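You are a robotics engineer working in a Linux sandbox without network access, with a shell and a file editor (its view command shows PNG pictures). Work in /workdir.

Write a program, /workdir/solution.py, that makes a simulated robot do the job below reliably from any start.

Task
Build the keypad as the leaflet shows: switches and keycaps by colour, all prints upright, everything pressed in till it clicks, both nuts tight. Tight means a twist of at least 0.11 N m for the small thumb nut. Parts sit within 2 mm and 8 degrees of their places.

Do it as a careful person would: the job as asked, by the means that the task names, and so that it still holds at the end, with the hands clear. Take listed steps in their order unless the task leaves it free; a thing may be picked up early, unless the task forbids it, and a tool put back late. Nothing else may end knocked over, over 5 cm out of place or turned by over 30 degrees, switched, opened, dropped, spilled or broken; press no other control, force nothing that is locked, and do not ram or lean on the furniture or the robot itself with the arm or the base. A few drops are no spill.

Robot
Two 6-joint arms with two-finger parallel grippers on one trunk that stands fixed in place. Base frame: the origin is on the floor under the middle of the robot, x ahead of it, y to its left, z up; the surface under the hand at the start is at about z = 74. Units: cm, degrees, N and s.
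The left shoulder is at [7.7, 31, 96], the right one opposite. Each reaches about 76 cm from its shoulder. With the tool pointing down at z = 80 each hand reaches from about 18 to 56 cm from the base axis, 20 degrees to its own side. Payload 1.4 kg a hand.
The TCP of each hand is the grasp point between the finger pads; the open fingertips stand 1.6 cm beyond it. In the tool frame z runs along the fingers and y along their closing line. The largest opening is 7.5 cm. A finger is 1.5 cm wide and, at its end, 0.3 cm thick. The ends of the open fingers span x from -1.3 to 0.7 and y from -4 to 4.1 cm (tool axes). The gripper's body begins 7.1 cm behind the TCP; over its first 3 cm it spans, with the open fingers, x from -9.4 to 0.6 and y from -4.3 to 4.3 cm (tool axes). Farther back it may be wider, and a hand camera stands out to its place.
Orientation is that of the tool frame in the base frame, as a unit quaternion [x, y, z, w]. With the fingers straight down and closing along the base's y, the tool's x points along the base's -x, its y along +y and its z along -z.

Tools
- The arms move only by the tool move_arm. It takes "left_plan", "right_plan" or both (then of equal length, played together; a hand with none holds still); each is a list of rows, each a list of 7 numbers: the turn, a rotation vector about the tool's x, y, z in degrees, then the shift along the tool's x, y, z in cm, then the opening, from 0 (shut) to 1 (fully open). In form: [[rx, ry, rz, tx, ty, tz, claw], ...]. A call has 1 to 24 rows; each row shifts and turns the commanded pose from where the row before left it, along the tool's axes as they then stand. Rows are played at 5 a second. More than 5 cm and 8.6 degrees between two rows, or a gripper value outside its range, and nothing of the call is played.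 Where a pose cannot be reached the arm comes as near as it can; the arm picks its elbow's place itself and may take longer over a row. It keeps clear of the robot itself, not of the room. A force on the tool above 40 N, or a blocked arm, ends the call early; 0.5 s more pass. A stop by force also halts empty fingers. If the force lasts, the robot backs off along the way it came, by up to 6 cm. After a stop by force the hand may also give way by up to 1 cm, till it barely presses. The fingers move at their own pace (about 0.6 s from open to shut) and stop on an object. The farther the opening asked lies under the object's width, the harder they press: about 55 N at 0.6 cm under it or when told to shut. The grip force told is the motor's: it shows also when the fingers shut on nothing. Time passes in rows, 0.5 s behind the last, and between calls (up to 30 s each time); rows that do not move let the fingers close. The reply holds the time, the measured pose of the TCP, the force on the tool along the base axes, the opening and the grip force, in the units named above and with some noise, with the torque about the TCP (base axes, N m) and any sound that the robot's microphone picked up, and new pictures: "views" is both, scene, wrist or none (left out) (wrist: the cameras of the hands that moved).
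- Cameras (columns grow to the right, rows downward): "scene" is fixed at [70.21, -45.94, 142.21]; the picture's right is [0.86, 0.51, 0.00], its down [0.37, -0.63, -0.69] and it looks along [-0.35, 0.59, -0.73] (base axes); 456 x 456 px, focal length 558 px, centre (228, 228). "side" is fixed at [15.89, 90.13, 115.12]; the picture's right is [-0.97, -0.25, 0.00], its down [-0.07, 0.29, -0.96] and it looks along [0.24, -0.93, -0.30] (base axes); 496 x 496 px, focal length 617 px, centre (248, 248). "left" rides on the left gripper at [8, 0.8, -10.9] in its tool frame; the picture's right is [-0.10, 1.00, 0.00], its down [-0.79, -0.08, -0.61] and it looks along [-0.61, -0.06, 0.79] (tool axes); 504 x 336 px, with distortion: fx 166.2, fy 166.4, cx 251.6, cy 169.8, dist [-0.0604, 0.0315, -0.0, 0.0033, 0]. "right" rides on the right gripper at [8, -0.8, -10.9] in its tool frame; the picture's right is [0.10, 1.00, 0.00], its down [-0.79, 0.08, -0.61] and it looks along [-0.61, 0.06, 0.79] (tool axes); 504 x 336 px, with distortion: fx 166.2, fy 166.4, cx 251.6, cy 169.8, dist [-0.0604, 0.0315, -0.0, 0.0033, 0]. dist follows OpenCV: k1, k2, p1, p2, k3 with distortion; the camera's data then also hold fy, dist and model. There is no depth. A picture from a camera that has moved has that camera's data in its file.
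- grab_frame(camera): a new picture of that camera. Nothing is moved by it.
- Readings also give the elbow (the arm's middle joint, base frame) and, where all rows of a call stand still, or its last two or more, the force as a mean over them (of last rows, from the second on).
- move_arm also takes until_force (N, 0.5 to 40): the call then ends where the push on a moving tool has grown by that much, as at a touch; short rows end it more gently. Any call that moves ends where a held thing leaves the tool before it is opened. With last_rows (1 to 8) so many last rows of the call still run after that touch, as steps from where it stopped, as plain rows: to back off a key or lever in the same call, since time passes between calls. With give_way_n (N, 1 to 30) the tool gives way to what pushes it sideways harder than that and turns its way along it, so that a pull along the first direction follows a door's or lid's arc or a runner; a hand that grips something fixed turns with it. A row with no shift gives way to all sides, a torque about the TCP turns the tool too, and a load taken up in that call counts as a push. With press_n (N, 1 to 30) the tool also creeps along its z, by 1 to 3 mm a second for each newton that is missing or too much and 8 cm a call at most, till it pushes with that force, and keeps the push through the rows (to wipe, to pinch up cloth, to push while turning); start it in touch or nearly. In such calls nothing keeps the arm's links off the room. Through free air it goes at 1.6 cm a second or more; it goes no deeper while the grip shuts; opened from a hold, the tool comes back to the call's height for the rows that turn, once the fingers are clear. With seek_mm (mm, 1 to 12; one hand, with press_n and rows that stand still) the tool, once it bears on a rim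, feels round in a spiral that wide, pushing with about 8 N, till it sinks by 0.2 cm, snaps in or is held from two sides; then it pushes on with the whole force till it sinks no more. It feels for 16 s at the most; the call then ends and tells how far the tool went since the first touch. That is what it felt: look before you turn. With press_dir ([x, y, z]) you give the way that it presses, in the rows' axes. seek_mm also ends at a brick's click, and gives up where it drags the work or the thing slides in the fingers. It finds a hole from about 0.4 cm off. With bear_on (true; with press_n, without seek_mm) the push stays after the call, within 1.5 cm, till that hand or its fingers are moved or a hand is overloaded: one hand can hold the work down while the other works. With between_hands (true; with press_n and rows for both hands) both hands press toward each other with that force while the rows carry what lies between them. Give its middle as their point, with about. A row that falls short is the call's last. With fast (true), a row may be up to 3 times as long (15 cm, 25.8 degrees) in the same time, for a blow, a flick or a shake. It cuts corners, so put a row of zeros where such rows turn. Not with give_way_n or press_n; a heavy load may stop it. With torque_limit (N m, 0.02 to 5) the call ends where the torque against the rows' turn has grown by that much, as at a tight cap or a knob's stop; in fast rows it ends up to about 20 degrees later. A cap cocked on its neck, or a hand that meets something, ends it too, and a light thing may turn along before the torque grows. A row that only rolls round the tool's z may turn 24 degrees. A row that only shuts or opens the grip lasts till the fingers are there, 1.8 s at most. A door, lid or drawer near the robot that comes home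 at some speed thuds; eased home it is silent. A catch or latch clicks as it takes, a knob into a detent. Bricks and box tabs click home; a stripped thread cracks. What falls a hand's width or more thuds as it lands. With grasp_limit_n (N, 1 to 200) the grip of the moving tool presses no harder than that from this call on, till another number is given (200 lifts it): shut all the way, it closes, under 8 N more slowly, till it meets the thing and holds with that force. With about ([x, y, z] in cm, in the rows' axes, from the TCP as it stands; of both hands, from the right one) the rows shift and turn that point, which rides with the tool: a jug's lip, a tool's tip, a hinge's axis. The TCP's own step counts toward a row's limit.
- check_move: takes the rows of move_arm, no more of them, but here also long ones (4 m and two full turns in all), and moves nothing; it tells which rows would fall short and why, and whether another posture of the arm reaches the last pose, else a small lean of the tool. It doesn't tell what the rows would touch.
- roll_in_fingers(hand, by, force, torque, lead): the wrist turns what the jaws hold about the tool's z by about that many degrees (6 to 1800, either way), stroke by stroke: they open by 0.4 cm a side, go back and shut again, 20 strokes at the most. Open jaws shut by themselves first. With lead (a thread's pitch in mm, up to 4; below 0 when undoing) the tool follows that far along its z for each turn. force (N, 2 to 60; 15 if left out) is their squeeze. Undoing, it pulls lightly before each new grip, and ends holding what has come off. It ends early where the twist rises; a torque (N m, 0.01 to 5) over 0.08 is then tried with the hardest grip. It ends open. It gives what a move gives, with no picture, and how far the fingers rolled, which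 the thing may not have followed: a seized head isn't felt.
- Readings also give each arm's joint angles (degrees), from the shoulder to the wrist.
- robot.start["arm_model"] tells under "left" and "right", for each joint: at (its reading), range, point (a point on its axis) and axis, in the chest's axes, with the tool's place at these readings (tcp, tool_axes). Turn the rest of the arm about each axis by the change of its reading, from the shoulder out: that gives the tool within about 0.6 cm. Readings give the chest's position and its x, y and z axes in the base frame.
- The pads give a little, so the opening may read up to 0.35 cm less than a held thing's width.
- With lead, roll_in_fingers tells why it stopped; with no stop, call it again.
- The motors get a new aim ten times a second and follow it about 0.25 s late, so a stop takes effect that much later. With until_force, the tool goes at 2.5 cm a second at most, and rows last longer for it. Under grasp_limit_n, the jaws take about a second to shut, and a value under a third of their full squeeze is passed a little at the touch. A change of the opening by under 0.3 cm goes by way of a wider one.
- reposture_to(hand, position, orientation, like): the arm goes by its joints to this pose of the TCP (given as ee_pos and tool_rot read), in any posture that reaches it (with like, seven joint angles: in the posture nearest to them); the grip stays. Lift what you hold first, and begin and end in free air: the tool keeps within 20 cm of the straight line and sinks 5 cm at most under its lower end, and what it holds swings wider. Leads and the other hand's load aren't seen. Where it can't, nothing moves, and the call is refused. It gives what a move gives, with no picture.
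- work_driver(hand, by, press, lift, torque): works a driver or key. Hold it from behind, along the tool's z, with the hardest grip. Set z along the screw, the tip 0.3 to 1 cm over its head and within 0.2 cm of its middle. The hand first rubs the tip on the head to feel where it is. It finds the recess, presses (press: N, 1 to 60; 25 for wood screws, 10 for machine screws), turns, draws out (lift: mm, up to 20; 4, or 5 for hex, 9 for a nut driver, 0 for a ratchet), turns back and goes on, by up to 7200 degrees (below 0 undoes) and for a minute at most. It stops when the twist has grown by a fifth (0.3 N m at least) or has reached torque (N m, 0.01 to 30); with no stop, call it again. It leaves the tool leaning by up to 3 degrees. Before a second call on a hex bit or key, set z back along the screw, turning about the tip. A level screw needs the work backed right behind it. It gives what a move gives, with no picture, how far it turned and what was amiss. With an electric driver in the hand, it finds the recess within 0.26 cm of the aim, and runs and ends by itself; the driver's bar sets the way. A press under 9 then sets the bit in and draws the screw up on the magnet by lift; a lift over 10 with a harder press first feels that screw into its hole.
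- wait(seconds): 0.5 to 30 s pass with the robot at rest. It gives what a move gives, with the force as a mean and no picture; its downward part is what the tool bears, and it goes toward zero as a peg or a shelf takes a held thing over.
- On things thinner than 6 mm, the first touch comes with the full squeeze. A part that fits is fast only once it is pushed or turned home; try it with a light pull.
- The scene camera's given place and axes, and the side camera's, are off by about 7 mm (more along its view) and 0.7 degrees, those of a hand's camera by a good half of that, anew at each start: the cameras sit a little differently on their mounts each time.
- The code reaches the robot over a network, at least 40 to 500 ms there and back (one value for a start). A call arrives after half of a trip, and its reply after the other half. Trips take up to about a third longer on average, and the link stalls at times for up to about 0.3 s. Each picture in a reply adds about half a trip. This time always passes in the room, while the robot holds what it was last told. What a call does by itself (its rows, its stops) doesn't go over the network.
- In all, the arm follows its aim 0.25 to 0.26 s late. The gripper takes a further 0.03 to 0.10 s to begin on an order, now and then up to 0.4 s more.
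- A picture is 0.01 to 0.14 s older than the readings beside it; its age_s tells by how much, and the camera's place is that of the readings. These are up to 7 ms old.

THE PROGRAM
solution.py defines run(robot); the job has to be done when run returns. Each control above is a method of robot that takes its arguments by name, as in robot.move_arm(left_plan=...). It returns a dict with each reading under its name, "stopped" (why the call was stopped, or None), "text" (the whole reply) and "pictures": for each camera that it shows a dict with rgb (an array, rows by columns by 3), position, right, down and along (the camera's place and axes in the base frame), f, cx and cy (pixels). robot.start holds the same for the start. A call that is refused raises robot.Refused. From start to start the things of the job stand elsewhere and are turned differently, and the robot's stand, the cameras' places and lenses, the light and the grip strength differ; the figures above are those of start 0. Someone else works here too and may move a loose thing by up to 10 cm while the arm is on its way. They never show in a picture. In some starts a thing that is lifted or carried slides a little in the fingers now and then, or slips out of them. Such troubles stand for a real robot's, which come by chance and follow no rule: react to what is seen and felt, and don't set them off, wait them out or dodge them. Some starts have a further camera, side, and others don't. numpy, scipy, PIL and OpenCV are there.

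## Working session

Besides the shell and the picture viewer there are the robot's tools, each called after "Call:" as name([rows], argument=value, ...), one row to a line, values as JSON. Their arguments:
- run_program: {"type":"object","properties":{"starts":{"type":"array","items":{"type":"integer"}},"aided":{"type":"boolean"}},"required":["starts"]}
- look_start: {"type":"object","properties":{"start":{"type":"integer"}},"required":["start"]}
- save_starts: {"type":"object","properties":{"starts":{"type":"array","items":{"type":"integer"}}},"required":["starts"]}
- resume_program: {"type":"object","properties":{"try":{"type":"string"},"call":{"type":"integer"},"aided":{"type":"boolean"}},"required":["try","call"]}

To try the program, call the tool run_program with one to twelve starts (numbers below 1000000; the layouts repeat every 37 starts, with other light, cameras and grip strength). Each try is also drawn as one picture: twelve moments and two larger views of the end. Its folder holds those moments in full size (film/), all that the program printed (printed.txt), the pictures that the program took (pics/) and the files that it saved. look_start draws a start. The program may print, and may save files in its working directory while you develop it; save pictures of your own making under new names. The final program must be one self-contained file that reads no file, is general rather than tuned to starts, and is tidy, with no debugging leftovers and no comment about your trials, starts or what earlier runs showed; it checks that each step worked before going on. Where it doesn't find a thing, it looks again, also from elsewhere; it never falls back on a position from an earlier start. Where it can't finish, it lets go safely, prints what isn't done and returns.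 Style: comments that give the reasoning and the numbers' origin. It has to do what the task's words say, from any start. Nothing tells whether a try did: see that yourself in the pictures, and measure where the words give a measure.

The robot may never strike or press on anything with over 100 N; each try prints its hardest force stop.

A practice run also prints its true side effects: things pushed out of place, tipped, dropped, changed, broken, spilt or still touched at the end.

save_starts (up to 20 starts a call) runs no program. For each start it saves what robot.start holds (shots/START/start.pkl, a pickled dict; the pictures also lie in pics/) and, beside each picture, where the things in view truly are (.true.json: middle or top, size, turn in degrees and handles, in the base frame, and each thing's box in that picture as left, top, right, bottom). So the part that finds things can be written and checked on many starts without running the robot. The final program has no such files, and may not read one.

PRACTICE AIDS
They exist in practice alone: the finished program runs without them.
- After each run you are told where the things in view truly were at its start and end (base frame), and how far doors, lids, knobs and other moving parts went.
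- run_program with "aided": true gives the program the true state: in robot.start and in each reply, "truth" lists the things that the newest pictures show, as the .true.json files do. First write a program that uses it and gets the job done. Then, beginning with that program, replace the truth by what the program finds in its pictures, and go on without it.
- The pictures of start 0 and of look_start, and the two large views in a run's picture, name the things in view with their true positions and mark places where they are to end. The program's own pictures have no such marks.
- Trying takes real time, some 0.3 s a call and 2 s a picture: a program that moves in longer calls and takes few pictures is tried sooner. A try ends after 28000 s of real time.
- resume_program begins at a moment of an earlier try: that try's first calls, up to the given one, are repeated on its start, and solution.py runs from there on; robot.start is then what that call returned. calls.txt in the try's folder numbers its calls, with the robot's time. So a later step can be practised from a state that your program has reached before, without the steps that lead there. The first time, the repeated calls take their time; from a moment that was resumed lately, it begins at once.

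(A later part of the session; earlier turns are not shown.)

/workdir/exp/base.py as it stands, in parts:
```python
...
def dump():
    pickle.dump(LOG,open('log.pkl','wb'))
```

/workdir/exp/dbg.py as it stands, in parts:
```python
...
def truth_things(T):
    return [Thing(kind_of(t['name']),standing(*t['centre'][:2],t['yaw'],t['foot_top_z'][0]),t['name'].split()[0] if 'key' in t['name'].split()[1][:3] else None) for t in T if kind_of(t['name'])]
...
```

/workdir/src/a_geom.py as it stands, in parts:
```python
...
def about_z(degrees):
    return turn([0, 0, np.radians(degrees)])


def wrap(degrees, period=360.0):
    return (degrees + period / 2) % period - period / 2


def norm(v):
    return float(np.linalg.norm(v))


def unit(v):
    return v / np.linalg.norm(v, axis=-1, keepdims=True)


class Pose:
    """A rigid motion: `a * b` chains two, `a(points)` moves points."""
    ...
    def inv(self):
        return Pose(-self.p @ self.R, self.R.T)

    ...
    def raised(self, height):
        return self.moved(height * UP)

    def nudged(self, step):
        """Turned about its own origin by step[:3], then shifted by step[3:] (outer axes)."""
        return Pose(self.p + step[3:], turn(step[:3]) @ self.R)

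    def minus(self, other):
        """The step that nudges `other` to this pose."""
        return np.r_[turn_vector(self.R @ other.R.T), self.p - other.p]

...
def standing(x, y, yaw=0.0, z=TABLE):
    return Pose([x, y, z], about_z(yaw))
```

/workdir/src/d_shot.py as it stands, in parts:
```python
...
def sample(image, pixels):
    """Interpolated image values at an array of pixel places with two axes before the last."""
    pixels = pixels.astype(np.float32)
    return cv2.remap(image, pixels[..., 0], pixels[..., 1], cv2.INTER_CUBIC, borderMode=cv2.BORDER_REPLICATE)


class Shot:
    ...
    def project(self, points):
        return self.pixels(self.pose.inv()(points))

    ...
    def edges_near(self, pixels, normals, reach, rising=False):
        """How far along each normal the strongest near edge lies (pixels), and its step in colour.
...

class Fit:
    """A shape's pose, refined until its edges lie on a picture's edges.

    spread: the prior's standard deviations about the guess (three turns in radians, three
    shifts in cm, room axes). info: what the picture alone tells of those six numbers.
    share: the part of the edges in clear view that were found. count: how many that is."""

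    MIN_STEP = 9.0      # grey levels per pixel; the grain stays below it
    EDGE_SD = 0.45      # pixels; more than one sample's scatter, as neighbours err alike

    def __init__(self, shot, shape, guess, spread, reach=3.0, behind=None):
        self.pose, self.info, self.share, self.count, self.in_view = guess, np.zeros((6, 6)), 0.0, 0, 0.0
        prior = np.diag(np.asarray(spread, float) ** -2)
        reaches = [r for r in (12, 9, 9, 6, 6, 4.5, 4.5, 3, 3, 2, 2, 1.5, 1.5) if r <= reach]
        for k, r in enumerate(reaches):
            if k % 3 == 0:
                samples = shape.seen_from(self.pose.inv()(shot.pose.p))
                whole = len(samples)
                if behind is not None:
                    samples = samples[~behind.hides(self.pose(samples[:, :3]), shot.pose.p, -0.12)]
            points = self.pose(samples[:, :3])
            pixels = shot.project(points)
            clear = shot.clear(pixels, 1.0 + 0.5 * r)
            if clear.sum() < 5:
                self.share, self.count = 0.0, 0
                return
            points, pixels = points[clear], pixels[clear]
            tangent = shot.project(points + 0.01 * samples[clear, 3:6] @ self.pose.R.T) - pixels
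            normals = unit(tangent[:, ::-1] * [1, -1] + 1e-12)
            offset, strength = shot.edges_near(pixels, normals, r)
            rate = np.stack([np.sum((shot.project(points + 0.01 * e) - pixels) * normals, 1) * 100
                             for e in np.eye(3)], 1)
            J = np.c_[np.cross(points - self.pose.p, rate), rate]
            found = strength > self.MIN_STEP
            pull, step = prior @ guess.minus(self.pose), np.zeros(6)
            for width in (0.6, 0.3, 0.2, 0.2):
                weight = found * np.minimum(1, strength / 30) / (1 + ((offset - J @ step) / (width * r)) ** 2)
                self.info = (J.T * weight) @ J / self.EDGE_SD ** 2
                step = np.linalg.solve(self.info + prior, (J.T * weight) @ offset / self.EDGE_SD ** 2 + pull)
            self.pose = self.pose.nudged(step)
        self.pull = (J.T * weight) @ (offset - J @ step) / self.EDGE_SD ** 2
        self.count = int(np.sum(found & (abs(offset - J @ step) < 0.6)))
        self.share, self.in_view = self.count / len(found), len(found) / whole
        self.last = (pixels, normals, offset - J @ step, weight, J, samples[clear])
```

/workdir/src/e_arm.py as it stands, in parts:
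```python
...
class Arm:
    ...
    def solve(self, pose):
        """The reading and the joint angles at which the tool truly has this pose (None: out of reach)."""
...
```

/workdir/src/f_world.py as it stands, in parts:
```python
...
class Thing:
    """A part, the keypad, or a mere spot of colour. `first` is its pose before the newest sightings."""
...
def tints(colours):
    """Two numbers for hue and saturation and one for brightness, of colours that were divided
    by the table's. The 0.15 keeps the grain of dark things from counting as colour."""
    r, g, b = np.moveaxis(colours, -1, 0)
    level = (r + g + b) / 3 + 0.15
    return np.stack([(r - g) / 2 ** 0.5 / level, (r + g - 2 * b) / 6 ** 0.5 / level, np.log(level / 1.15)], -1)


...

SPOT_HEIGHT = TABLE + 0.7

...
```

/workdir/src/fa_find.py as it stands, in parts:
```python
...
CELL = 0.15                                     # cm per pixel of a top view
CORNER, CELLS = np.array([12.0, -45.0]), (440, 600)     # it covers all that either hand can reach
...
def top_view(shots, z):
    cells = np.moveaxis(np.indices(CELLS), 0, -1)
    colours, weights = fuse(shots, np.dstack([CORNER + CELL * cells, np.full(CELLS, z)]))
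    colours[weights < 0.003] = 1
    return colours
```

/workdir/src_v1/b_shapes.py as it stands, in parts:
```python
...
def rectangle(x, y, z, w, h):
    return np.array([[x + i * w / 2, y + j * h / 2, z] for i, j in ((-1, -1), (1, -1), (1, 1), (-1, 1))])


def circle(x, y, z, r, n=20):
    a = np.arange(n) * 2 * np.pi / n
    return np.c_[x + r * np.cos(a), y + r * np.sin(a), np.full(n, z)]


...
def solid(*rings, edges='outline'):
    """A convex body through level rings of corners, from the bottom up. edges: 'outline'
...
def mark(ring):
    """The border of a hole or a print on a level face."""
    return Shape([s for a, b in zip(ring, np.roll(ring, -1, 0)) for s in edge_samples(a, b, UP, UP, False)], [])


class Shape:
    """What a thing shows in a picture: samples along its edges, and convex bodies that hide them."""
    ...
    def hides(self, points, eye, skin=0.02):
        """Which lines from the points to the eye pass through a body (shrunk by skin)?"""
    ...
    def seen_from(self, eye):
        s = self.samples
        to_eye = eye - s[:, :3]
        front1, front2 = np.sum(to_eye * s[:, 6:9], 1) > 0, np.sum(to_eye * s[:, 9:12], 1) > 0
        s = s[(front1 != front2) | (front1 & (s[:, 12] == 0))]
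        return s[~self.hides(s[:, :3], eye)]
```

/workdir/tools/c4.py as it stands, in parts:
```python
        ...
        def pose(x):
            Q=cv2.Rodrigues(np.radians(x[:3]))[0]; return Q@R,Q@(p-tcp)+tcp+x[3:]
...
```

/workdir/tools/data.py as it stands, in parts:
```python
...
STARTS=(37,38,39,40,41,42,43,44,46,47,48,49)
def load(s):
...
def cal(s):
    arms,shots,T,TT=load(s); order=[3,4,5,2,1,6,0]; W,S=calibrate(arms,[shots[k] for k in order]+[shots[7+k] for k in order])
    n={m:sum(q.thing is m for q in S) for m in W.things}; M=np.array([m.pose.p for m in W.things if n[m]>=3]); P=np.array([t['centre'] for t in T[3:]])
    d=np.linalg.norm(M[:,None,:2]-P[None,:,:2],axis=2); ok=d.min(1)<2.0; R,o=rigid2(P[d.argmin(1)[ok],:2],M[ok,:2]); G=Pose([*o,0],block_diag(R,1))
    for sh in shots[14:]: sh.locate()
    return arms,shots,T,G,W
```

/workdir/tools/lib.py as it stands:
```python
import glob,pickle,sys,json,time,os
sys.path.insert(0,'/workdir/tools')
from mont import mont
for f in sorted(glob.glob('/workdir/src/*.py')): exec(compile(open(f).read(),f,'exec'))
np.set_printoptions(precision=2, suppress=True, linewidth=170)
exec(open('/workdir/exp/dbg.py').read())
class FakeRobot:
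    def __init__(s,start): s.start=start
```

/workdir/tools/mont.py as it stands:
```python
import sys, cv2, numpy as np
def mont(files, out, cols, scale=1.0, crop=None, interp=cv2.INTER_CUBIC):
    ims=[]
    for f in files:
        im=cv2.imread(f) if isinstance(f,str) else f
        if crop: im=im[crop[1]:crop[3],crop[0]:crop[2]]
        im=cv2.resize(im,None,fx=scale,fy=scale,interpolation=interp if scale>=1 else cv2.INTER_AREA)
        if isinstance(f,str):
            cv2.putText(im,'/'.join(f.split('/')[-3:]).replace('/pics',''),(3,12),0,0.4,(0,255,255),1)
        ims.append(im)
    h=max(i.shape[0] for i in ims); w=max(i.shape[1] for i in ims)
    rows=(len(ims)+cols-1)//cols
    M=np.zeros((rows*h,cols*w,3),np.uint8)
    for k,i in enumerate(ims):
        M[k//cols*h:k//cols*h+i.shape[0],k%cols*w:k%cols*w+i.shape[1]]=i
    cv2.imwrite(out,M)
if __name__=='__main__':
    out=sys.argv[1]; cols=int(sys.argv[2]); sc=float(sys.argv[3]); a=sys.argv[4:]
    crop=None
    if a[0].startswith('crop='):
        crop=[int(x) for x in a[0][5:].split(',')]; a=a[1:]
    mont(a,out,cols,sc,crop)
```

View /workdir/v/a.png

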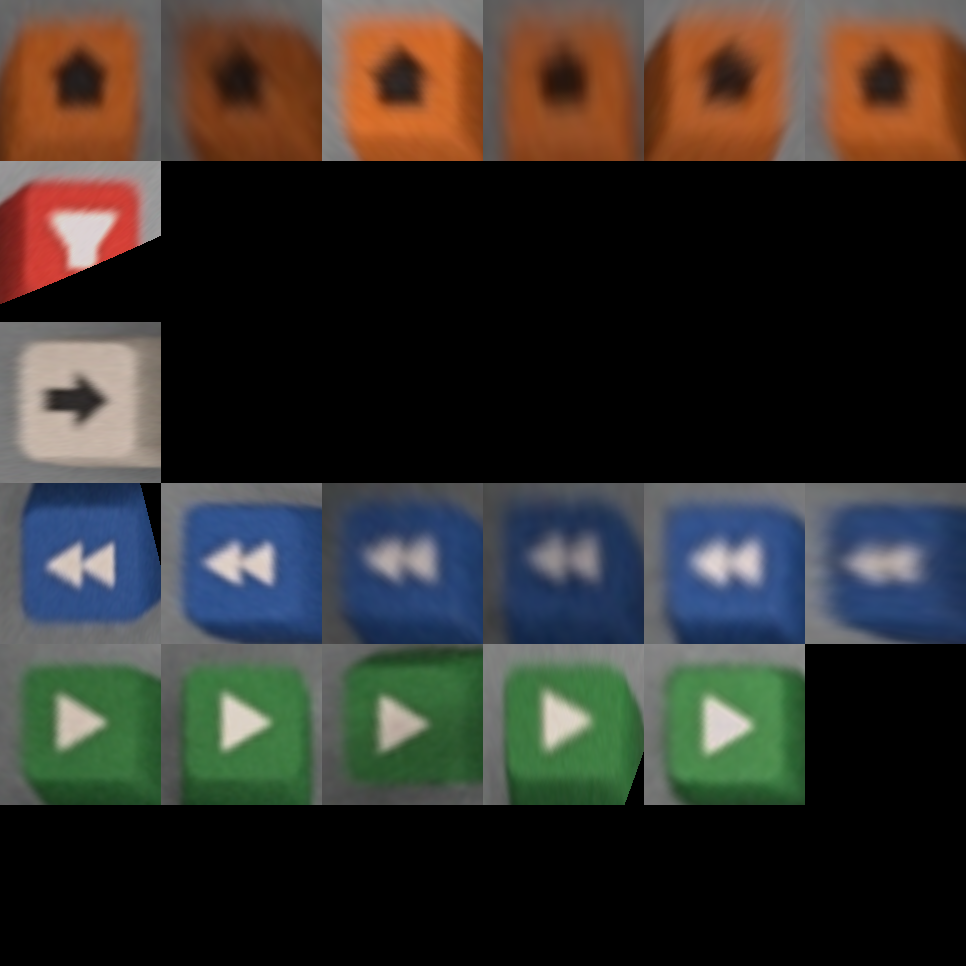

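View /workdir/v/b.png

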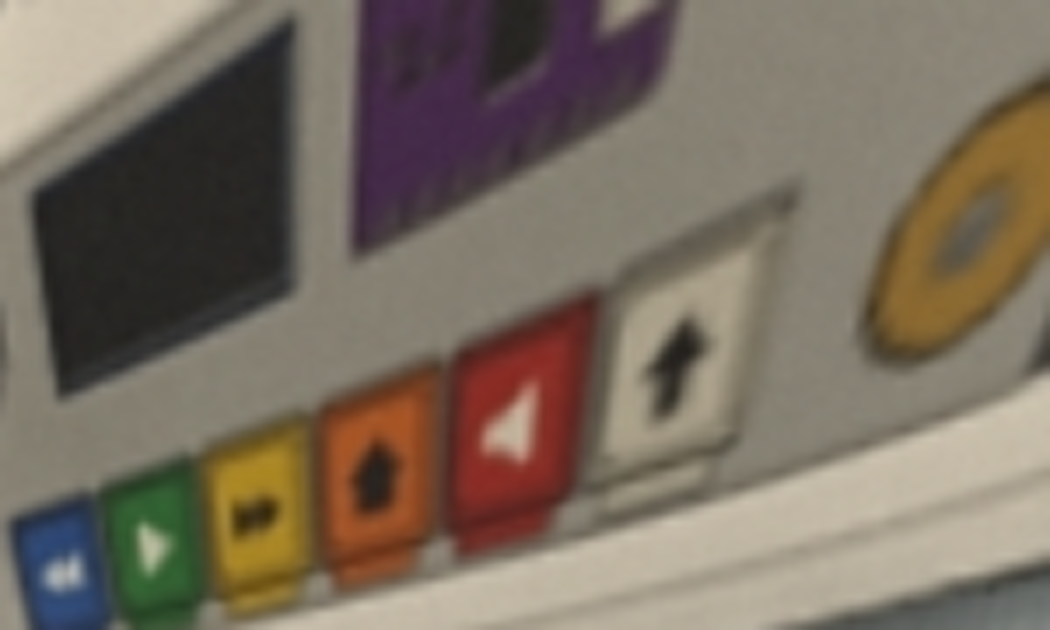

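```bash
cd /workdir; cat > src/c_parts.py <<'EOF'


# ---------------------------------------------------------------- the keypad and its parts
# Sizes in cm, measured in close pictures. A part's frame is in the middle of its foot, with x along
# the row of keys (blue to white) and y toward the knobs, as it sits in the finished keypad.

LENGTH, WIDTH = 16.8, 5.6
KEY_COLOURS = ('blue', 'green', 'yellow', 'orange', 'red', 'white')     # left to right in the leaflet
KEYS = [(1.905 * (i - 2.5), -1.5) for i in range(6)]
STUDS = [(-7.4, -1.5), (7.4, -1.5)]
SHAFTS = [(-6.0, 1.5), (6.0, 1.5)]
WINDOWS = {'display': (-2.2, 1.5), 'controller': (2.3, 1.5)}


def joined(shapes):
    return sum(shapes, Shape([], []))


def box(x, y, low, high, w, h, edges='outline'):
    return solid(rectangle(x, y, low, w, h), rectangle(x, y, high, w, h), edges=edges)


def post(x, y, low, high, r, n=20, edges='outline'):
    return solid(circle(x, y, low, r, n), circle(x, y, high, r, n), edges=edges)


def square(z, side):
    return rectangle(0, 0, z, side, side)


SHAPES = {
    'base': joined([box(0, 0, 0.17, 1.65, 17.72, 5.57),
                    *[box(x, 0, 1.65, 2.2, 0.34, 5.57) for x in (-8.72, 8.72)],
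                    *[post(x, y, 1.85, 3.2, 0.18, 12) for x, y in STUDS]]),
    'board': joined([box(0, 0, 0, 0.14, LENGTH, WIDTH),
                     *[mark(circle(x, y, 0.14, 0.215, 8)) for x, y in STUDS + KEYS],
                     *[box(x, y, 0.14, 0.68, 1.2, 1.2, 'top') + post(x, y, 0.68, 2.1, 0.3, 8, 'none') for x, y in SHAFTS]]),
    'plate': joined([box(0, 0, 0, 0.4, LENGTH, WIDTH, 'none'), mark(rectangle(0, 0, 0.4, LENGTH, WIDTH)),
                     *[mark(rectangle(x, y, 0.4, 1.4, 1.4)) for x, y in KEYS],
                     *[mark(rectangle(x, y, 0.4, 1.28, 1.28)) for x, y in SHAFTS],
                     *[mark(circle(x, y, 0.4, 0.21, 8)) for x, y in STUDS],
                     mark(rectangle(*WINDOWS['display'], 0.4, 3.0, 1.0)),
                     mark(rectangle(*WINDOWS['controller'], 0.4, 3.06, 1.79))]),
    'nut': post(0, 0, 0.1, 1.02, 0.79) + mark(circle(0, 0, 1.08, 0.22, 8)),
    'display': box(0, 0, 0, 0.6, 2.91, 0.87) + box(0, 0, 0.6, 1.22, 3.92, 1.83),
    'controller': box(0, 0, 0, 1.13, 3.0, 1.7) + box(0, 0, 1.13, 1.23, 3.35, 1.72)
    + box(1.33, 0, 1.23, 1.47, 0.66, 0.83, 'top'),
    'switch': joined([solid(square(0, 1.25), square(0.45, 1.38)), solid(square(0.45, 1.54), square(1.12, 1.33), edges='top'),
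                      mark(square(1.12, 0.69)), box(0, 0, 1.12, 1.5, 0.4, 0.4, 'none')]),
    'cap': solid(square(0, 1.79), square(0.9, 1.55), square(1.07, 1.44)),
    'knob': post(0, 0, 0, 1.33, 0.965) + mark(circle(0, 0, 1.48, 0.79)),
}
LONG_PARTS = ('base', 'board', 'plate')

# Colours as multiples of the table's.
PAINT = {'blue': (0.40, 0.66, 1.17), 'green': (0.46, 0.92, 0.50), 'yellow': (1.50, 1.20, 0.33),
         'orange': (1.45, 0.72, 0.33), 'red': (1.35, 0.42, 0.38), 'white': (1.52, 1.42, 1.30),
         'brass': (1.15, 0.83, 0.30), 'black': (0.25, 0.24, 0.24), 'navy': (0.26, 0.30, 0.42),
         'purple': (0.74, 0.36, 0.78), 'steel': (1.05, 0.98, 0.95)}


def mirrored(*half):
    """An outline that is symmetric about the x axis, from its upper half."""
    return np.array([*half, *[(x, -y) for x, y in half[::-1]]])


FORWARD = mirrored((-0.42, 0.31), (0.0, 0.02), (0.0, 0.31), (0.46, 0.0))
PRINTS = {'blue': (-FORWARD, 'white'),
          'green': (mirrored((-0.28, 0.39), (0.38, 0.0)), 'white'),
          'yellow': (FORWARD, 'black'),
          'orange': (mirrored((-0.35, 0.27), (0.02, 0.27), (0.02, 0.4), (0.45, 0.0))[:, ::-1], 'black'),
          'red': (mirrored((-0.38, 0.17), (-0.05, 0.17), (0.36, 0.44)), 'white'),
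          'white': (mirrored((-0.42, 0.13), (0.0, 0.13), (0.0, 0.35), (0.42, 0.0))[:, ::-1], 'black')}


def face(kind, colour):
    """A small part's top: its height, the half sizes of its inner part, and the patches on it."""
    if kind == 'cap':
        return 1.06, (0.56, 0.56), [PRINTS[colour]]
    if kind == 'switch':
        return 1.12, (0.56, 0.56), [(square(0, 0.69), 'black'), (square(0, 0.36), colour)]
    if kind == 'nut':
        return 1.07, (0.48, 0.48), [(circle(0, 0, 0, 0.22), 'black')]
    if kind == 'knob':
        return 1.47, (0.72, 0.72), [(circle(0, 0, 0, 1.1), 'steel'), (circle(0, 0, 0, 0.79), 'black')]
    if kind == 'display':
        return 1.22, (1.6, 0.68), [(rectangle(0, -0.47, 0, 3.0, 0.2), 'steel')]
    return 1.3, (1.56, 0.6), [(rectangle(0.2, 0, 0, 0.7, 0.7), 'black'), (rectangle(1.33, 0, 0, 0.66, 0.83), 'white')]


SMALL_PARTS = [('nut', 'brass'), ('nut', 'brass'), ('display', 'navy'), ('controller', 'purple'),
               *[(kind, colour) for kind in ('switch', 'cap') for colour in KEY_COLOURS],
               ('knob', 'black'), ('knob', 'black')]
EOF
python - <<'EOF'
p='/workdir/src/d_shot.py'; s=open(p).read()
s=s[:s.index('class Fit:')]+'''class Fit:
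    """A shape's pose, refined until its edges lie on the edges in some pictures.

    spread: the prior's standard deviations about the guess (three turns in radians, three shifts
    in cm, room axes). reach: how far off the guess may be (pixels). behind: what may hide the shape.
    info, pull: what the pictures alone tell of those six numbers. in_view: the part of the edges
    that is in clear view, share: the part of those that was found, count: how many that is."""

    MIN_STEP = 9.0      # grey levels per pixel; the grain stays below it
    EDGE_SD = 0.45      # pixels; more than one sample's scatter, as neighbours err alike

    def __init__(self, shots, shape, guess, spread, reach=3.0, behind=None):
        self.pose, self.info, self.share, self.count, self.in_view = guess, np.zeros((6, 6)), 0.0, 0, 0.0
        prior = np.diag(np.asarray(spread, float) ** -2)
        for k, r in enumerate(r for r in (12, 9, 9, 6, 6, 4.5, 3, 3, 2, 1.5, 1.5) if r <= reach):
            if k % 3 == 0:
                samples = [shape.seen_from(self.pose.inv()(shot.pose.p)) for shot in shots]
                whole = sum(map(len, samples))
                if behind is not None:
                    samples = [s[~behind.hides(self.pose(s[:, :3]), shot.pose.p, -0.12)] for s, shot in zip(samples, shots)]
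            rows = np.vstack([np.zeros((0, 8)), *[self.measure(shot, s, r) for s, shot in zip(samples, shots)]])
            if len(rows) < 5:
                return
            J, offset, strength = rows[:, :6], rows[:, 6], rows[:, 7]
            found = strength > self.MIN_STEP
            pull, step = prior @ guess.minus(self.pose), np.zeros(6)
            for width in (0.6, 0.3, 0.2, 0.2):
                weight = found * np.minimum(1, strength / 30) / (1 + ((offset - J @ step) / (width * r)) ** 2)
                self.info = (J.T * weight) @ J / self.EDGE_SD ** 2
                step = np.linalg.solve(self.info + prior, (J.T * weight) @ offset / self.EDGE_SD ** 2 + pull)
            self.pose = self.pose.nudged(step)
        self.pull = (J.T * weight) @ (offset - J @ step) / self.EDGE_SD ** 2
        self.count = int(np.sum(found & (abs(offset - J @ step) < 0.7)))
        self.share, self.in_view = self.count / len(found), len(found) / whole

    def measure(self, shot, samples, reach):
        """Per edge sample in clear view: how the six numbers move it across its edge,
        how far off the picture's edge lies, and how strong that is."""
        points, along = self.pose(samples[:, :3]), samples[:, 3:6] @ self.pose.R.T
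        pixels = shot.project(points + np.vstack([np.zeros(3), 0.01 * np.eye(3)])[:, None])
        clear = shot.clear(pixels[0], 1.0 + 0.5 * reach)
        if not clear.any():
            return np.zeros((0, 8))
        pixels, rates = pixels[0, clear], 100 * (pixels[1:, clear] - pixels[0, clear])
        normals = unit(np.einsum('an,anb->nb', along[clear].T, rates)[:, ::-1] * [1, -1] + 1e-12)
        rates = np.einsum('anb,nb->na', rates, normals)
        return np.column_stack([np.cross(points[clear] - self.pose.p, rates), rates,
                                *shot.edges_near(pixels, normals, reach)])
'''
open(p,'w').write(s)
EOF
cat >> src/fa_find.py <<'EOF'


def best_views(shots, pose, shape, n):
    """The n pictures that show most of a thing, most finely."""
    corners = pose(shape.corners())

    def worth(shot):
        seen = shot.pose.inv()(corners)
        clear = shot.clear(shot.pixels(seen), 2) & (seen[:, 2] > 3)
        return clear.mean() ** 3 * (shot.pose.p[2] - pose.p[2]) / norm(shot.pose.p - pose.p) ** 2.5
    worths = [worth(shot) for shot in shots]
    return [shots[k] for k in np.argsort(worths)[::-1][:n] if worths[k] > 0.15 * max(worths)]


def peaks(scores, least, apart, n):
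    """(score, cell) of the n highest local maxima."""
    top = (scores > least) & (scores == ndimage.maximum_filter(scores, int(apart / CELL)))
    return sorted(zip(scores[top], map(tuple, np.argwhere(top))), reverse=True)[:n]


def oblongs(view):
    """Poses of the clearest outlines of the keypad's size in a top view, each either way round.
    Edges count by the square of their complex direction, so clutter sums to nothing."""
    smooth = cv2.GaussianBlur(np.log(view.clip(0.02) + 0.15), (0, 0), 1.0)
    slopes = np.gradient(smooth, axis=0) + 1j * np.gradient(smooth, axis=1)
    edges = np.sum(slopes ** 2, 2) / (np.sum(abs(slopes) ** 2, 2) + 0.03 ** 2)
    edges = fft.fft2(ndimage.gaussian_filter(edges, 1.3).astype(np.complex64))
    outline = mark(rectangle(0, 0, 0, LENGTH + 0.4, WIDTH)).samples
    yaws, scores = np.arange(0, 180, 3), []
    for yaw in yaws:
        template = np.zeros(CELLS, np.complex64)
        cells = np.round(outline[:, :3] @ about_z(yaw).T / CELL).astype(int)
        template[cells[:, 0], cells[:, 1]] = -(outline[:, 3:6] @ about_z(yaw).T @ [1, 1j, 0]) ** 2 / len(cells)
        scores.append(fft.ifft2(edges * np.conj(fft.fft2(template))).real)
    best = np.argmax(scores, 0)
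    return [standing(*CORNER + CELL * np.array(cell), yaws[best[cell]] + flip)
            for _, cell in peaks(np.max(scores, 0), 0.15, 3.0, 10) for flip in (0, 180)]


def greenness(view, pose):
    """The part of a long part's face that is green in a top view."""
    points = pose([(x, y, 0) for x in np.arange(-7, 7.1, 0.5) for y in (-2, -1, 0, 1, 2)])
    tint = tints(sample(view, ((points[None, :, :2] - CORNER) / CELL)[..., ::-1]))[0]
    return np.mean(tint[:, 0] < -0.08)


def find_long(shots, thing, view, poses, taken):
    """(score, pose) of the outline that fits a long part best, with all its holes and posts."""
    found = [(0.0, None)]
    loose = thing.kind in ('board', 'plate')
    for guess in poses:
        if any(norm((guess.p - other.p)[:2]) < 3 for other in taken) \
                or (greenness(view, guess) > 0.6) != (thing.kind == 'board'):
            continue
        guess = guess.raised(0.9 if loose else 0)
        views = best_views(shots, guess, thing.shape, 4)
        fit = Fit(views, thing.shape, guess, [0.15, 0.15, 0.1, 1, 1, 0.7] if loose else [0.004, 0.004, 0.1, 1, 1, 0.05], 9)
        found.append((fit.share * min(1, fit.count / 150), fit.pose))
    return sorted(found, key=lambda f: -f[0])
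EOF
cat > tools/s8.py <<'EOF'
exec(open('/workdir/tools/data.py').read())
for s in STARTS:
    arms,shots,T,G,W=cal(s); t0=time.time(); v=top_view(shots[:14],75.4); O=oblongs(v); t1=time.time(); taken=[]
    for k in(2,1,0):
        t=T[k]; th=truth_things([t])[0]; P=G*th.pose; F=find_long(shots[:14],th,v,O,taken); taken.append(F[0][1]); B=F[0][1]
        print(s,th.kind,'dxy',(B.p-P.p)[:2],'dyaw %.1f z %.2f tilt %.1f/%d'%(wrap(B.yaw-P.yaw),B.p[2],B.tilt,t['tilt']),'rank',[i//2 for i,o in enumerate(O) if norm((o.p-P.p)[:2])<1.5][:1],[(round(a,2),int(norm((b.p-P.p)[:2])<1.5)) for a,b in F[:3] if b],'t %.1f %.1f'%(t1-t0,time.time()-t1) if k==0 else '')
EOF
python tools/s8.py
```

```text
37 plate dxy [-0.18 -0.13] dyaw 0.4 z 75.36 tilt 0.5/0 rank [0] [(0.78, 1), (0.54, 0), (0.53, 0)] 
37 board dxy [-0.22  0.23] dyaw -0.4 z 75.30 tilt 0.4/0 rank [1] [(0.77, 1), (0.45, 1)] 
37 base dxy [-0.06  0.01] dyaw -0.1 z 74.22 tilt 0.5/0 rank [2] [(0.65, 1), (0.65, 1), (0.47, 0)] t 0.7 1.0
38 plate dxy [34.39 -1.24] dyaw -8.3 z 74.76 tilt 48.3/4 rank [0] [(0.87, 0), (0.85, 0), (0.8, 1)] 
38 board dxy [-0.06  0.05] dyaw 0.5 z 75.32 tilt 0.6/0 rank [3] [(0.71, 1), (0.45, 1)] 
38 base dxy [0.03 0.02] dyaw 0.1 z 74.14 tilt 0.4/0 rank [1] [(0.71, 1), (0.65, 1), (0.46, 0)] t 0.7 1.1
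39 plate dxy [0.  0.2] dyaw 0.2 z 74.22 tilt 0.6/0 rank [1] [(0.96, 1), (0.47, 0), (0.41, 0)] 
39 board dxy [-0.2   0.12] dyaw 0.4 z 75.27 tilt 0.3/0 rank [0] [(0.83, 1), (0.44, 1)] 
39 base dxy [-0.05 -0.01] dyaw 0.2 z 74.23 tilt 0.1/0 rank [2] [(0.74, 1), (0.62, 1), (0.49, 0)] t 0.7 1.1
40 plate dxy [ 0.05 -0.16] dyaw 0.4 z 75.26 tilt 7.0/6 rank [0] [(0.91, 1), (0.37, 0), (0.36, 1)] 
40 board dxy [-0.01 -0.17] dyaw 0.2 z 75.41 tilt 0.4/0 rank [2] [(0.81, 1), (0.5, 1)] 
40 base dxy [ 0.02 -0.14] dyaw 0.2 z 74.27 tilt 0.4/0 rank [1] [(0.75, 1), (0.65, 1), (0.3, 0)] t 0.7 1.1
41 plate dxy [-0.28 -0.25] dyaw -0.5 z 75.15 tilt 3.6/4 rank [0] [(0.78, 1), (0.48, 0), (0.43, 0)] 
41 board dxy [0.04 0.05] dyaw -0.4 z 75.09 tilt 6.6/6 rank [2] [(0.66, 1), (0.47, 1)] 
41 base dxy [-0.04 -0.03] dyaw -0.4 z 74.18 tilt 0.2/0 rank [1] [(0.79, 1), (0.67, 1), (0.41, 0)] t 0.7 1.1
42 plate dxy [ 0.12 -0.37] dyaw 0.2 z 74.98 tilt 16.5/12 rank [1] [(0.56, 1), (0.52, 0), (0.48, 0)] 
42 board dxy [-0.07  0.12] dyaw -0.2 z 75.27 tilt 0.9/0 rank [2] [(0.85, 1), (0.55, 0), (0.49, 0)] 
42 base dxy [-0.03  0.1 ] dyaw -0.5 z 74.22 tilt 0.6/0 rank [0] [(0.83, 1), (0.63, 1), (0.43, 0)] t 0.8 1.0
43 plate dxy [ 0.13 -0.14] dyaw -0.6 z 74.09 tilt 0.6/0 rank [8] [(0.72, 1), (0.43, 0), (0.43, 0)] 
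43 board dxy [-0.14 -0.01] dyaw 0.5 z 75.42 tilt 0.2/0 rank [1] [(0.66, 1), (0.43, 1)] 
43 base dxy [-0.01 -0.11] dyaw 0.2 z 74.19 tilt 0.5/0 rank [0] [(0.84, 1), (0.7, 1), (0.45, 0)] t 0.7 1.2
44 plate dxy [ 0.08 -0.15] dyaw -0.0 z 75.33 tilt 7.6/8 rank [3] [(0.79, 1), (0.5, 0), (0.47, 0)] 
44 board dxy [-0.16  0.09] dyaw 0.1 z 75.35 tilt 0.6/0 rank [2] [(0.82, 1), (0.55, 1)] 
44 base dxy [0.2  0.13] dyaw 0.6 z 74.14 tilt 0.6/0 rank [0] [(0.61, 1), (0.51, 1), (0.42, 0)] t 0.7 1.0
46 plate dxy [-0.05 -0.25] dyaw 0.7 z 75.55 tilt 6.2/8 rank [2] [(0.75, 1), (0.47, 0), (0.45, 0)] 
46 board dxy [-0.18  0.18] dyaw 0.2 z 75.31 tilt 3.6/4 rank [0] [(0.76, 1), (0.49, 1)] 
46 base dxy [-0.14  0.12] dyaw 0.0 z 74.23 tilt 0.3/0 rank [3] [(0.76, 1), (0.64, 1), (0.47, 0)] t 0.7 1.1
47 plate dxy [-0.2  -0.08] dyaw -0.0 z 75.61 tilt 1.0/0 rank [0] [(0.75, 1), (0.53, 0), (0.5, 0)] 
47 board dxy [0.06 0.29] dyaw -0.1 z 75.29 tilt 8.0/8 rank [1] [(0.64, 1), (0.44, 1)] 
47 base dxy [-0.02  0.06] dyaw -0.3 z 74.20 tilt 0.7/0 rank [2] [(0.8, 1), (0.79, 1), (0.67, 1)] t 0.7 1.0
48 plate dxy [-0.09 -0.17] dyaw -0.1 z 75.32 tilt 13.7/14 rank [5] [(0.91, 1), (0.41, 0), (0.38, 0)] 
48 board dxy [0.04 0.07] dyaw -0.2 z 75.45 tilt 13.9/16 rank [0] [(0.76, 1), (0.42, 1)] 
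48 base dxy [-0.11  0.13] dyaw 0.4 z 74.24 tilt 0.3/0 rank [1] [(0.71, 1), (0.61, 1), (0.41, 0)] t 0.6 1.0
49 plate dxy [-0.06 -0.23] dyaw 0.4 z 75.34 tilt 17.4/18 rank [0] [(0.93, 1), (0.53, 0), (0.48, 0)] 
49 board dxy [-0.21  0.01] dyaw -0.1 z 75.39 tilt 0.9/0 rank [1] [(0.69, 1), (0.4, 1)] 
49 base dxy [-0.03 -0.1 ] dyaw -0.4 z 74.19 tilt 0.2/0 rank [2] [(0.85, 1), (0.69, 1), (0.43, 0)] t 0.7 1.1
```

```bash
cd /workdir; sed -i 's/^SPOT_HEIGHT = TABLE + 0.7/SPOT_HEIGHT = TABLE + 0.55/' src/f_world.py; cat >> src/fa_find.py <<'EOF'


def likeness(colours, paint):
    """1 where a colour is that of the paint, in light or shade; toward 0 elsewhere."""
    wanted = tints(np.array(paint))
    slack = np.array([0.05 + 0.22 * norm(wanted[:2])] * 2 + [0.22 if norm(wanted[:2]) < 0.15 else 0.5])
    return np.exp(-np.sum(((tints(colours) - wanted) / slack) ** 2, -1))


def ring_mean(image, inner, outer):
    reach = int(outer / CELL)
    distance = CELL * np.hypot(*np.mgrid[-reach:reach + 1, -reach:reach + 1])
    ring = ((distance >= inner) & (distance <= outer)).astype(np.float32)
    return cv2.filter2D(image.astype(np.float32), -1, ring / ring.sum())


def patches(view, kind, colour):
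    """Places in a top view with a patch of a part's colour and size, and mostly table round it."""
    tint = tints(view)
    table = np.exp(-(np.hypot(tint[..., 0], tint[..., 1]) / 0.06) ** 2 - ((tint[..., 2] + 0.1) / 0.45) ** 4)
    own = likeness(view, PAINT[colour])
    inner, outer = (2.2, 2.8) if kind in WINDOWS else (1.3, 1.9)
    scores = (ring_mean(own, 0, 1.1 if kind in WINDOWS else 0.75) - ring_mean(own, inner, outer)).clip(0) \
        * ring_mean(table, inner, outer)
    return [(score, CORNER + CELL * np.array(cell)) for score, cell in peaks(scores, 0.05, 2.0, 5)]


FACE_STEP = 0.04        # cm per pixel of a straightened face


def face_match(shot, thing, pose):
    """How well a part's top in one picture correlates with its drawing, allowing a shift of 0.16 cm."""
    height, half, drawing = face(thing.kind, thing.colour)
    nx, ny = (np.array(half) / FACE_STEP).astype(int) + 4
    x, y = np.meshgrid(FACE_STEP * np.arange(-nx, nx + 1), FACE_STEP * np.arange(-ny, ny + 1))
    pixels = shot.project(pose(np.dstack([x, y, np.full(x.shape, height)])))
    if not shot.clear(pixels[4:-4, 4:-4], 0.5).all():
        return None
    canvas = np.full(x.shape, np.mean(PAINT[thing.colour]), np.float32)
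    for outline, paint in drawing:
        corners = np.round((outline[:, :2] / FACE_STEP + [nx, ny]) * 16).astype(np.int32)
        cv2.fillPoly(canvas, [corners], float(np.mean(PAINT[paint])), shift=4)
    # The lens blurs by about a pixel: stretch that as the view is stretched.
    spread = np.linalg.inv(np.stack([pixels[ny, nx + 1] - pixels[ny, nx], pixels[ny + 1, nx] - pixels[ny, nx]], 1))
    offsets = np.moveaxis(np.mgrid[-10:11, -10:11][::-1], 0, -1) @ np.linalg.inv(spread).T
    blur = np.exp(-0.5 * np.sum(offsets ** 2, -1) / 0.85 ** 2).astype(np.float32)
    canvas = cv2.filter2D(canvas, -1, blur / blur.sum(), borderType=cv2.BORDER_REPLICATE)
    seen = sample(shot.rgb, pixels).mean(2)
    return float(cv2.matchTemplate(seen, canvas[4:-4, 4:-4], cv2.TM_CCOEFF_NORMED).max())


def find_small(shots, thing, place):
    """(score, pose) of a small part near a place, by its edges and its top."""
    guess = standing(*place)
    views = best_views(shots, guess, thing.shape, 3)
    period = {'cap': 90, 'switch': 90, 'display': 180, 'controller': 180}.get(thing.kind, 30)
    fit = max((Fit(views, thing.shape, standing(*place, yaw), [1e-3, 1e-3, 0.3 if period > 30 else 1e-3, 0.4, 0.4, 0.03], 4.5)
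               for yaw in range(0, period, 30)), key=lambda fit: fit.count)
    poses = [fit.pose * Pose(R=about_z(yaw)) for yaw in range(0, 360, period if thing.kind in ('cap', *WINDOWS) else 360)]
    matches = [np.mean([m for shot in views for m in [face_match(shot, thing, pose)] if m is not None] or [0]) for pose in poses]
    return fit.share, max(matches), poses[np.argmax(matches)]
EOF
cat > tools/s9.py <<'EOF'
exec(open('/workdir/tools/data.py').read())
OUT={}
for s in STARTS[int(sys.argv[1])::2]:
    arms,shots,T,G,W=cal(s); t0=time.time(); v=top_view(shots[:14],75.1); TT=truth_things(T); rows=[]
    for kind,colour in dict.fromkeys(SMALL_PARTS):
        th=Thing(kind,Pose(),colour)
        for sc,p in patches(v,kind,colour):
            sh,m,P=find_small(shots[:14],th,p); near=[t for t in TT if norm(((G*t.pose).p-P.p)[:2])<0.9]
            rows.append((th.name,sc,sh,m,P.p[:2],near[0].name if near else '?',wrap(P.yaw-(G*near[0].pose).yaw) if near else 0))
    OUT[s]=(rows,v); print(s,'t %.1f'%(time.time()-t0),len(rows))
pickle.dump(OUT,open(f'v/small{sys.argv[1]}.pkl','wb'))
EOF
export OMP_NUM_THREADS=1 OPENBLAS_NUM_THREADS=1; (python tools/s9.py 0 & python tools/s9.py 1; wait); python - <<'EOF'
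import pickle,numpy as np
O={**pickle.load(open('/workdir/v/small0.pkl','rb')),**pickle.load(open('/workdir/v/small1.pkl','rb'))}
for s in (37,46):
    last=None
    for n,sc,sh,m,p,t,dy in O[s][0]:
        if n!=last: print(); print(s,n,end=': '); last=n
        print(f"{'*' if t==n else t}[{sc:.2f} {sh:.2f} {m:.2f}]",end=' ')
EOF
```

```text
37 t 2.5 68
39 t 2.7 70
41 t 2.6 69
43 t 2.6 68
46 t 2.7 70
48 t 2.6 70
38 t 2.6 68
40 t 2.6 66
42 t 2.7 72
44 t 2.7 72
47 t 2.7 70
49 t 2.7 72

37 nut: yellow switch[0.55 0.54 0.74] yellow cap[0.46 0.53 0.69] *[0.40 0.93 0.96] *[0.27 0.86 0.96] ?[0.22 0.52 0.59] 
37 display: ?[0.16 0.36 0.38] ?[0.11 0.42 0.49] ?[0.09 0.55 0.37] *[0.08 0.97 0.80] ?[0.08 0.43 0.21] 
37 controller: *[0.16 0.80 0.84] 
37 blue switch: *[0.17 0.88 0.83] blue cap[0.08 0.55 0.04] 
37 green switch: green cap[0.34 0.49 0.19] *[0.23 0.74 0.81] ?[0.06 0.19 0.25] ?[0.06 0.47 0.53] 
37 yellow switch: yellow cap[0.54 0.58 0.31] *[0.30 0.76 0.77] nut[0.16 0.62 0.41] nut[0.07 0.58 0.57] ?[0.07 0.56 0.59] 
37 orange switch: ?[0.40 0.57 0.60] *[0.23 0.90 0.79] ?[0.15 0.60 -0.16] ?[0.14 0.15 0.27] ?[0.11 0.41 0.22] 
37 red switch: ?[0.31 0.60 -0.16] ?[0.27 0.15 0.27] ?[0.18 0.69 0.73] ?[0.12 0.28 0.38] ?[0.09 0.16 0.19] 
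37 white switch: ?[0.66 0.66 0.47] ?[0.55 0.43 -0.02] ?[0.44 0.47 0.12] ?[0.41 0.36 0.16] ?[0.34 0.57 0.05] 
37 blue cap: blue switch[0.17 0.48 -0.05] *[0.08 0.99 0.97] 
37 green cap: *[0.34 0.96 0.97] green switch[0.23 0.38 -0.28] ?[0.06 0.24 0.23] ?[0.06 0.44 -0.09] 
37 yellow cap: *[0.54 0.91 0.89] yellow switch[0.30 0.42 0.45] nut[0.16 0.38 0.71] nut[0.07 0.38 0.84] ?[0.07 0.98 0.94] 
37 orange cap: ?[0.40 0.99 0.98] orange switch[0.23 0.43 0.89] ?[0.15 1.00 -0.38] ?[0.14 0.15 0.24] ?[0.11 0.52 0.03] 
37 red cap: ?[0.31 1.00 0.96] ?[0.27 0.15 0.10] ?[0.18 0.42 0.02] ?[0.12 0.30 0.25] ?[0.09 0.14 0.12] 
37 white cap: ?[0.66 0.60 0.97] ?[0.55 0.55 0.07] ?[0.44 0.39 0.16] ?[0.41 0.33 -0.08] ?[0.34 0.67 0.32] 
37 knob: *[0.42 0.83 0.92] *[0.36 0.79 0.90] ?[0.32 0.30 0.30] ?[0.19 0.24 0.58] ?[0.18 0.07 0.00] 
46 nut: yellow switch[0.47 0.64 0.80] *[0.46 0.85 0.96] yellow cap[0.40 0.58 0.71] *[0.37 0.87 0.97] orange switch[0.23 0.70 0.73] 
46 display: ?[0.15 0.51 0.35] ?[0.11 0.49 0.20] ?[0.10 0.36 0.16] blue cap[0.10 0.41 0.37] ?[0.09 0.38 0.50] 
46 controller: *[0.12 0.64 0.90] 
46 blue switch: *[0.27 0.88 0.81] blue cap[0.20 0.51 0.28] 
46 green switch: green cap[0.35 0.61 0.04] *[0.31 0.78 0.80] ?[0.20 0.34 0.41] ?[0.12 0.50 0.15] ?[0.09 0.43 0.33] 
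46 yellow switch: *[0.46 0.81 0.79] yellow cap[0.44 0.49 0.48] nut[0.18 0.65 0.55] nut[0.12 0.62 0.61] ?[0.06 0.48 0.48] 
46 orange switch: ?[0.45 0.55 0.40] *[0.39 0.84 0.80] ?[0.16 0.34 0.04] ?[0.12 0.29 0.26] ?[0.10 0.82 0.67] 
46 red switch: ?[0.25 0.21 0.06] ?[0.24 0.82 0.67] ?[0.17 0.29 0.26] orange switch[0.12 0.84 0.80] ?[0.11 0.55 0.40] 
46 white switch: ?[0.37 0.46 0.37] ?[0.36 0.76 0.77] ?[0.32 0.58 0.31] ?[0.31 0.38 0.16] ?[0.29 0.40 -0.03] 
46 blue cap: blue switch[0.27 0.50 -0.07] *[0.20 0.94 0.98] 
46 green cap: *[0.35 0.93 0.99] green switch[0.31 0.49 -0.16] ?[0.20 0.36 0.42] ?[0.12 0.73 0.44] ?[0.09 0.49 0.18] 
46 yellow cap: yellow switch[0.46 0.48 0.86] *[0.44 0.93 0.93] nut[0.18 0.40 0.80] nut[0.12 0.43 0.79] ?[0.06 0.95 0.95] 
46 orange cap: ?[0.45 0.95 0.98] orange switch[0.39 0.48 0.83] ?[0.16 0.41 -0.08] ?[0.12 0.50 0.38] ?[0.10 0.39 0.71] 
46 red cap: ?[0.25 0.24 0.46] ?[0.24 0.39 -0.07] ?[0.17 0.50 0.19] orange switch[0.12 0.48 -0.03] ?[0.11 0.95 -0.19] 
46 white cap: ?[0.37 0.48 0.35] ?[0.36 0.47 0.86] ?[0.32 0.65 0.96] ?[0.31 0.43 0.25] ?[0.29 0.53 0.12] 
46 knob: *[0.36 0.72 0.97] ?[0.24 0.41 0.25] *[0.22 0.81 0.90] ?[0.19 0.40 -0.03] display[0.18 0.43 0.45] 
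```

```bash
cd /workdir; python - <<'EOF'
exec(open('/workdir/tools/lib.py').read())
O={**pickle.load(open('/workdir/v/small0.pkl','rb')),**pickle.load(open('/workdir/v/small1.pkl','rb'))}
C={}
for s,(rows,v) in O.items():
    for n in dict.fromkeys(r[0] for r in rows):
        c=[r for r in rows if r[0]==n and (r[5]==n or (r[5]=='?' and n.split()[0] in('red','white') or n=='orange cap') )]
        if not c: continue
        r=max(c,key=lambda r:r[2]*r[3]+r[1]*0.5)
        if r[2]*r[3]<0.45: continue
        pts=np.array([r[4]+rad*np.array([np.cos(a),np.sin(a)]) for a in np.arange(0,6.28,0.3) for rad in(0.45,0.6)])
        C.setdefault(n,[]).append(np.median(sample(v,((pts[None]-CORNER)/CELL)[...,::-1])[0],0))
for n,c in C.items():
    c=np.array(c); t=tints(c); print(n,len(c),np.median(c,0),'tint',t.mean(0),'sd',t.std(0),'hue',np.sort(np.degrees(np.arctan2(t[:,1],t[:,0])))[[0,len(c)//2,-1]])
EOF
```

```text
nut 11 [1.07 0.83 0.42] tint [ 0.18  0.46 -0.22] sd [0.02 0.04 0.05] hue [66.62 67.85 71.  ]
display 7 [0.33 0.32 0.36] tint [ 0.01 -0.05 -0.84] sd [0.01 0.03 0.09] hue [-102.85  -64.53  -33.02]
controller 11 [0.61 0.39 0.66] tint [ 0.22 -0.18 -0.47] sd [0.02 0.02 0.06] hue [-42.39 -39.8  -33.07]
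blue switch 11 [0.41 0.55 0.85] tint [-0.14 -0.4  -0.4 ] sd [0.01 0.02 0.06] hue [-109.94 -108.94 -107.94]
green switch 12 [0.5  0.77 0.51] tint [-0.26  0.14 -0.44] sd [0.02 0.01 0.08] hue [148.03 151.61 152.68]
yellow switch 12 [1.26 1.01 0.45] tint [ 0.16  0.54 -0.08] sd [0.01 0.04 0.08] hue [72.04 73.24 76.57]
orange switch 12 [1.2  0.7  0.42] tint [ 0.39  0.46 -0.21] sd [0.02 0.04 0.06] hue [48.08 49.93 51.43]
red switch 11 [1.01 0.45 0.42] tint [ 0.54  0.34 -0.41] sd [0.04 0.02 0.08] hue [31.75 32.52 32.83]
blue cap 11 [0.54 0.71 1.07] tint [-0.12 -0.38 -0.23] sd [0.02 0.04 0.03] hue [-109.26 -108.38 -105.4 ]
green cap 11 [0.56 0.9  0.56] tint [-0.28  0.16 -0.33] sd [0.02 0.01 0.04] hue [145.98 149.54 151.48]
yellow cap 10 [1.45 1.16 0.4 ] tint [0.18 0.63 0.  ] sd [0.01 0.02 0.05] hue [73.24 74.2  76.71]
orange cap 12 [1.38 0.77 0.4 ] tint [ 0.44  0.55 -0.13] sd [0.03 0.03 0.03] hue [49.92 51.47 54.28]
red cap 10 [1.23 0.51 0.47] tint [ 0.57  0.37 -0.25] sd [0.04 0.03 0.04] hue [30.85 33.25 33.89]
white cap 11 [1.53 1.41 1.32] tint [0.06 0.08 0.3 ] sd [0.01 0.01 0.03] hue [51.45 54.18 55.22]
knob 12 [0.26 0.24 0.25] tint [ 0.03  0.02 -1.05] sd [0.01 0.02 0.08] hue [-85.16  28.58  51.09]
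white switch 7 [1.29 1.19 1.13] tint [0.05 0.07 0.18] sd [0.   0.01 0.05] hue [52.27 54.49 58.41]
```

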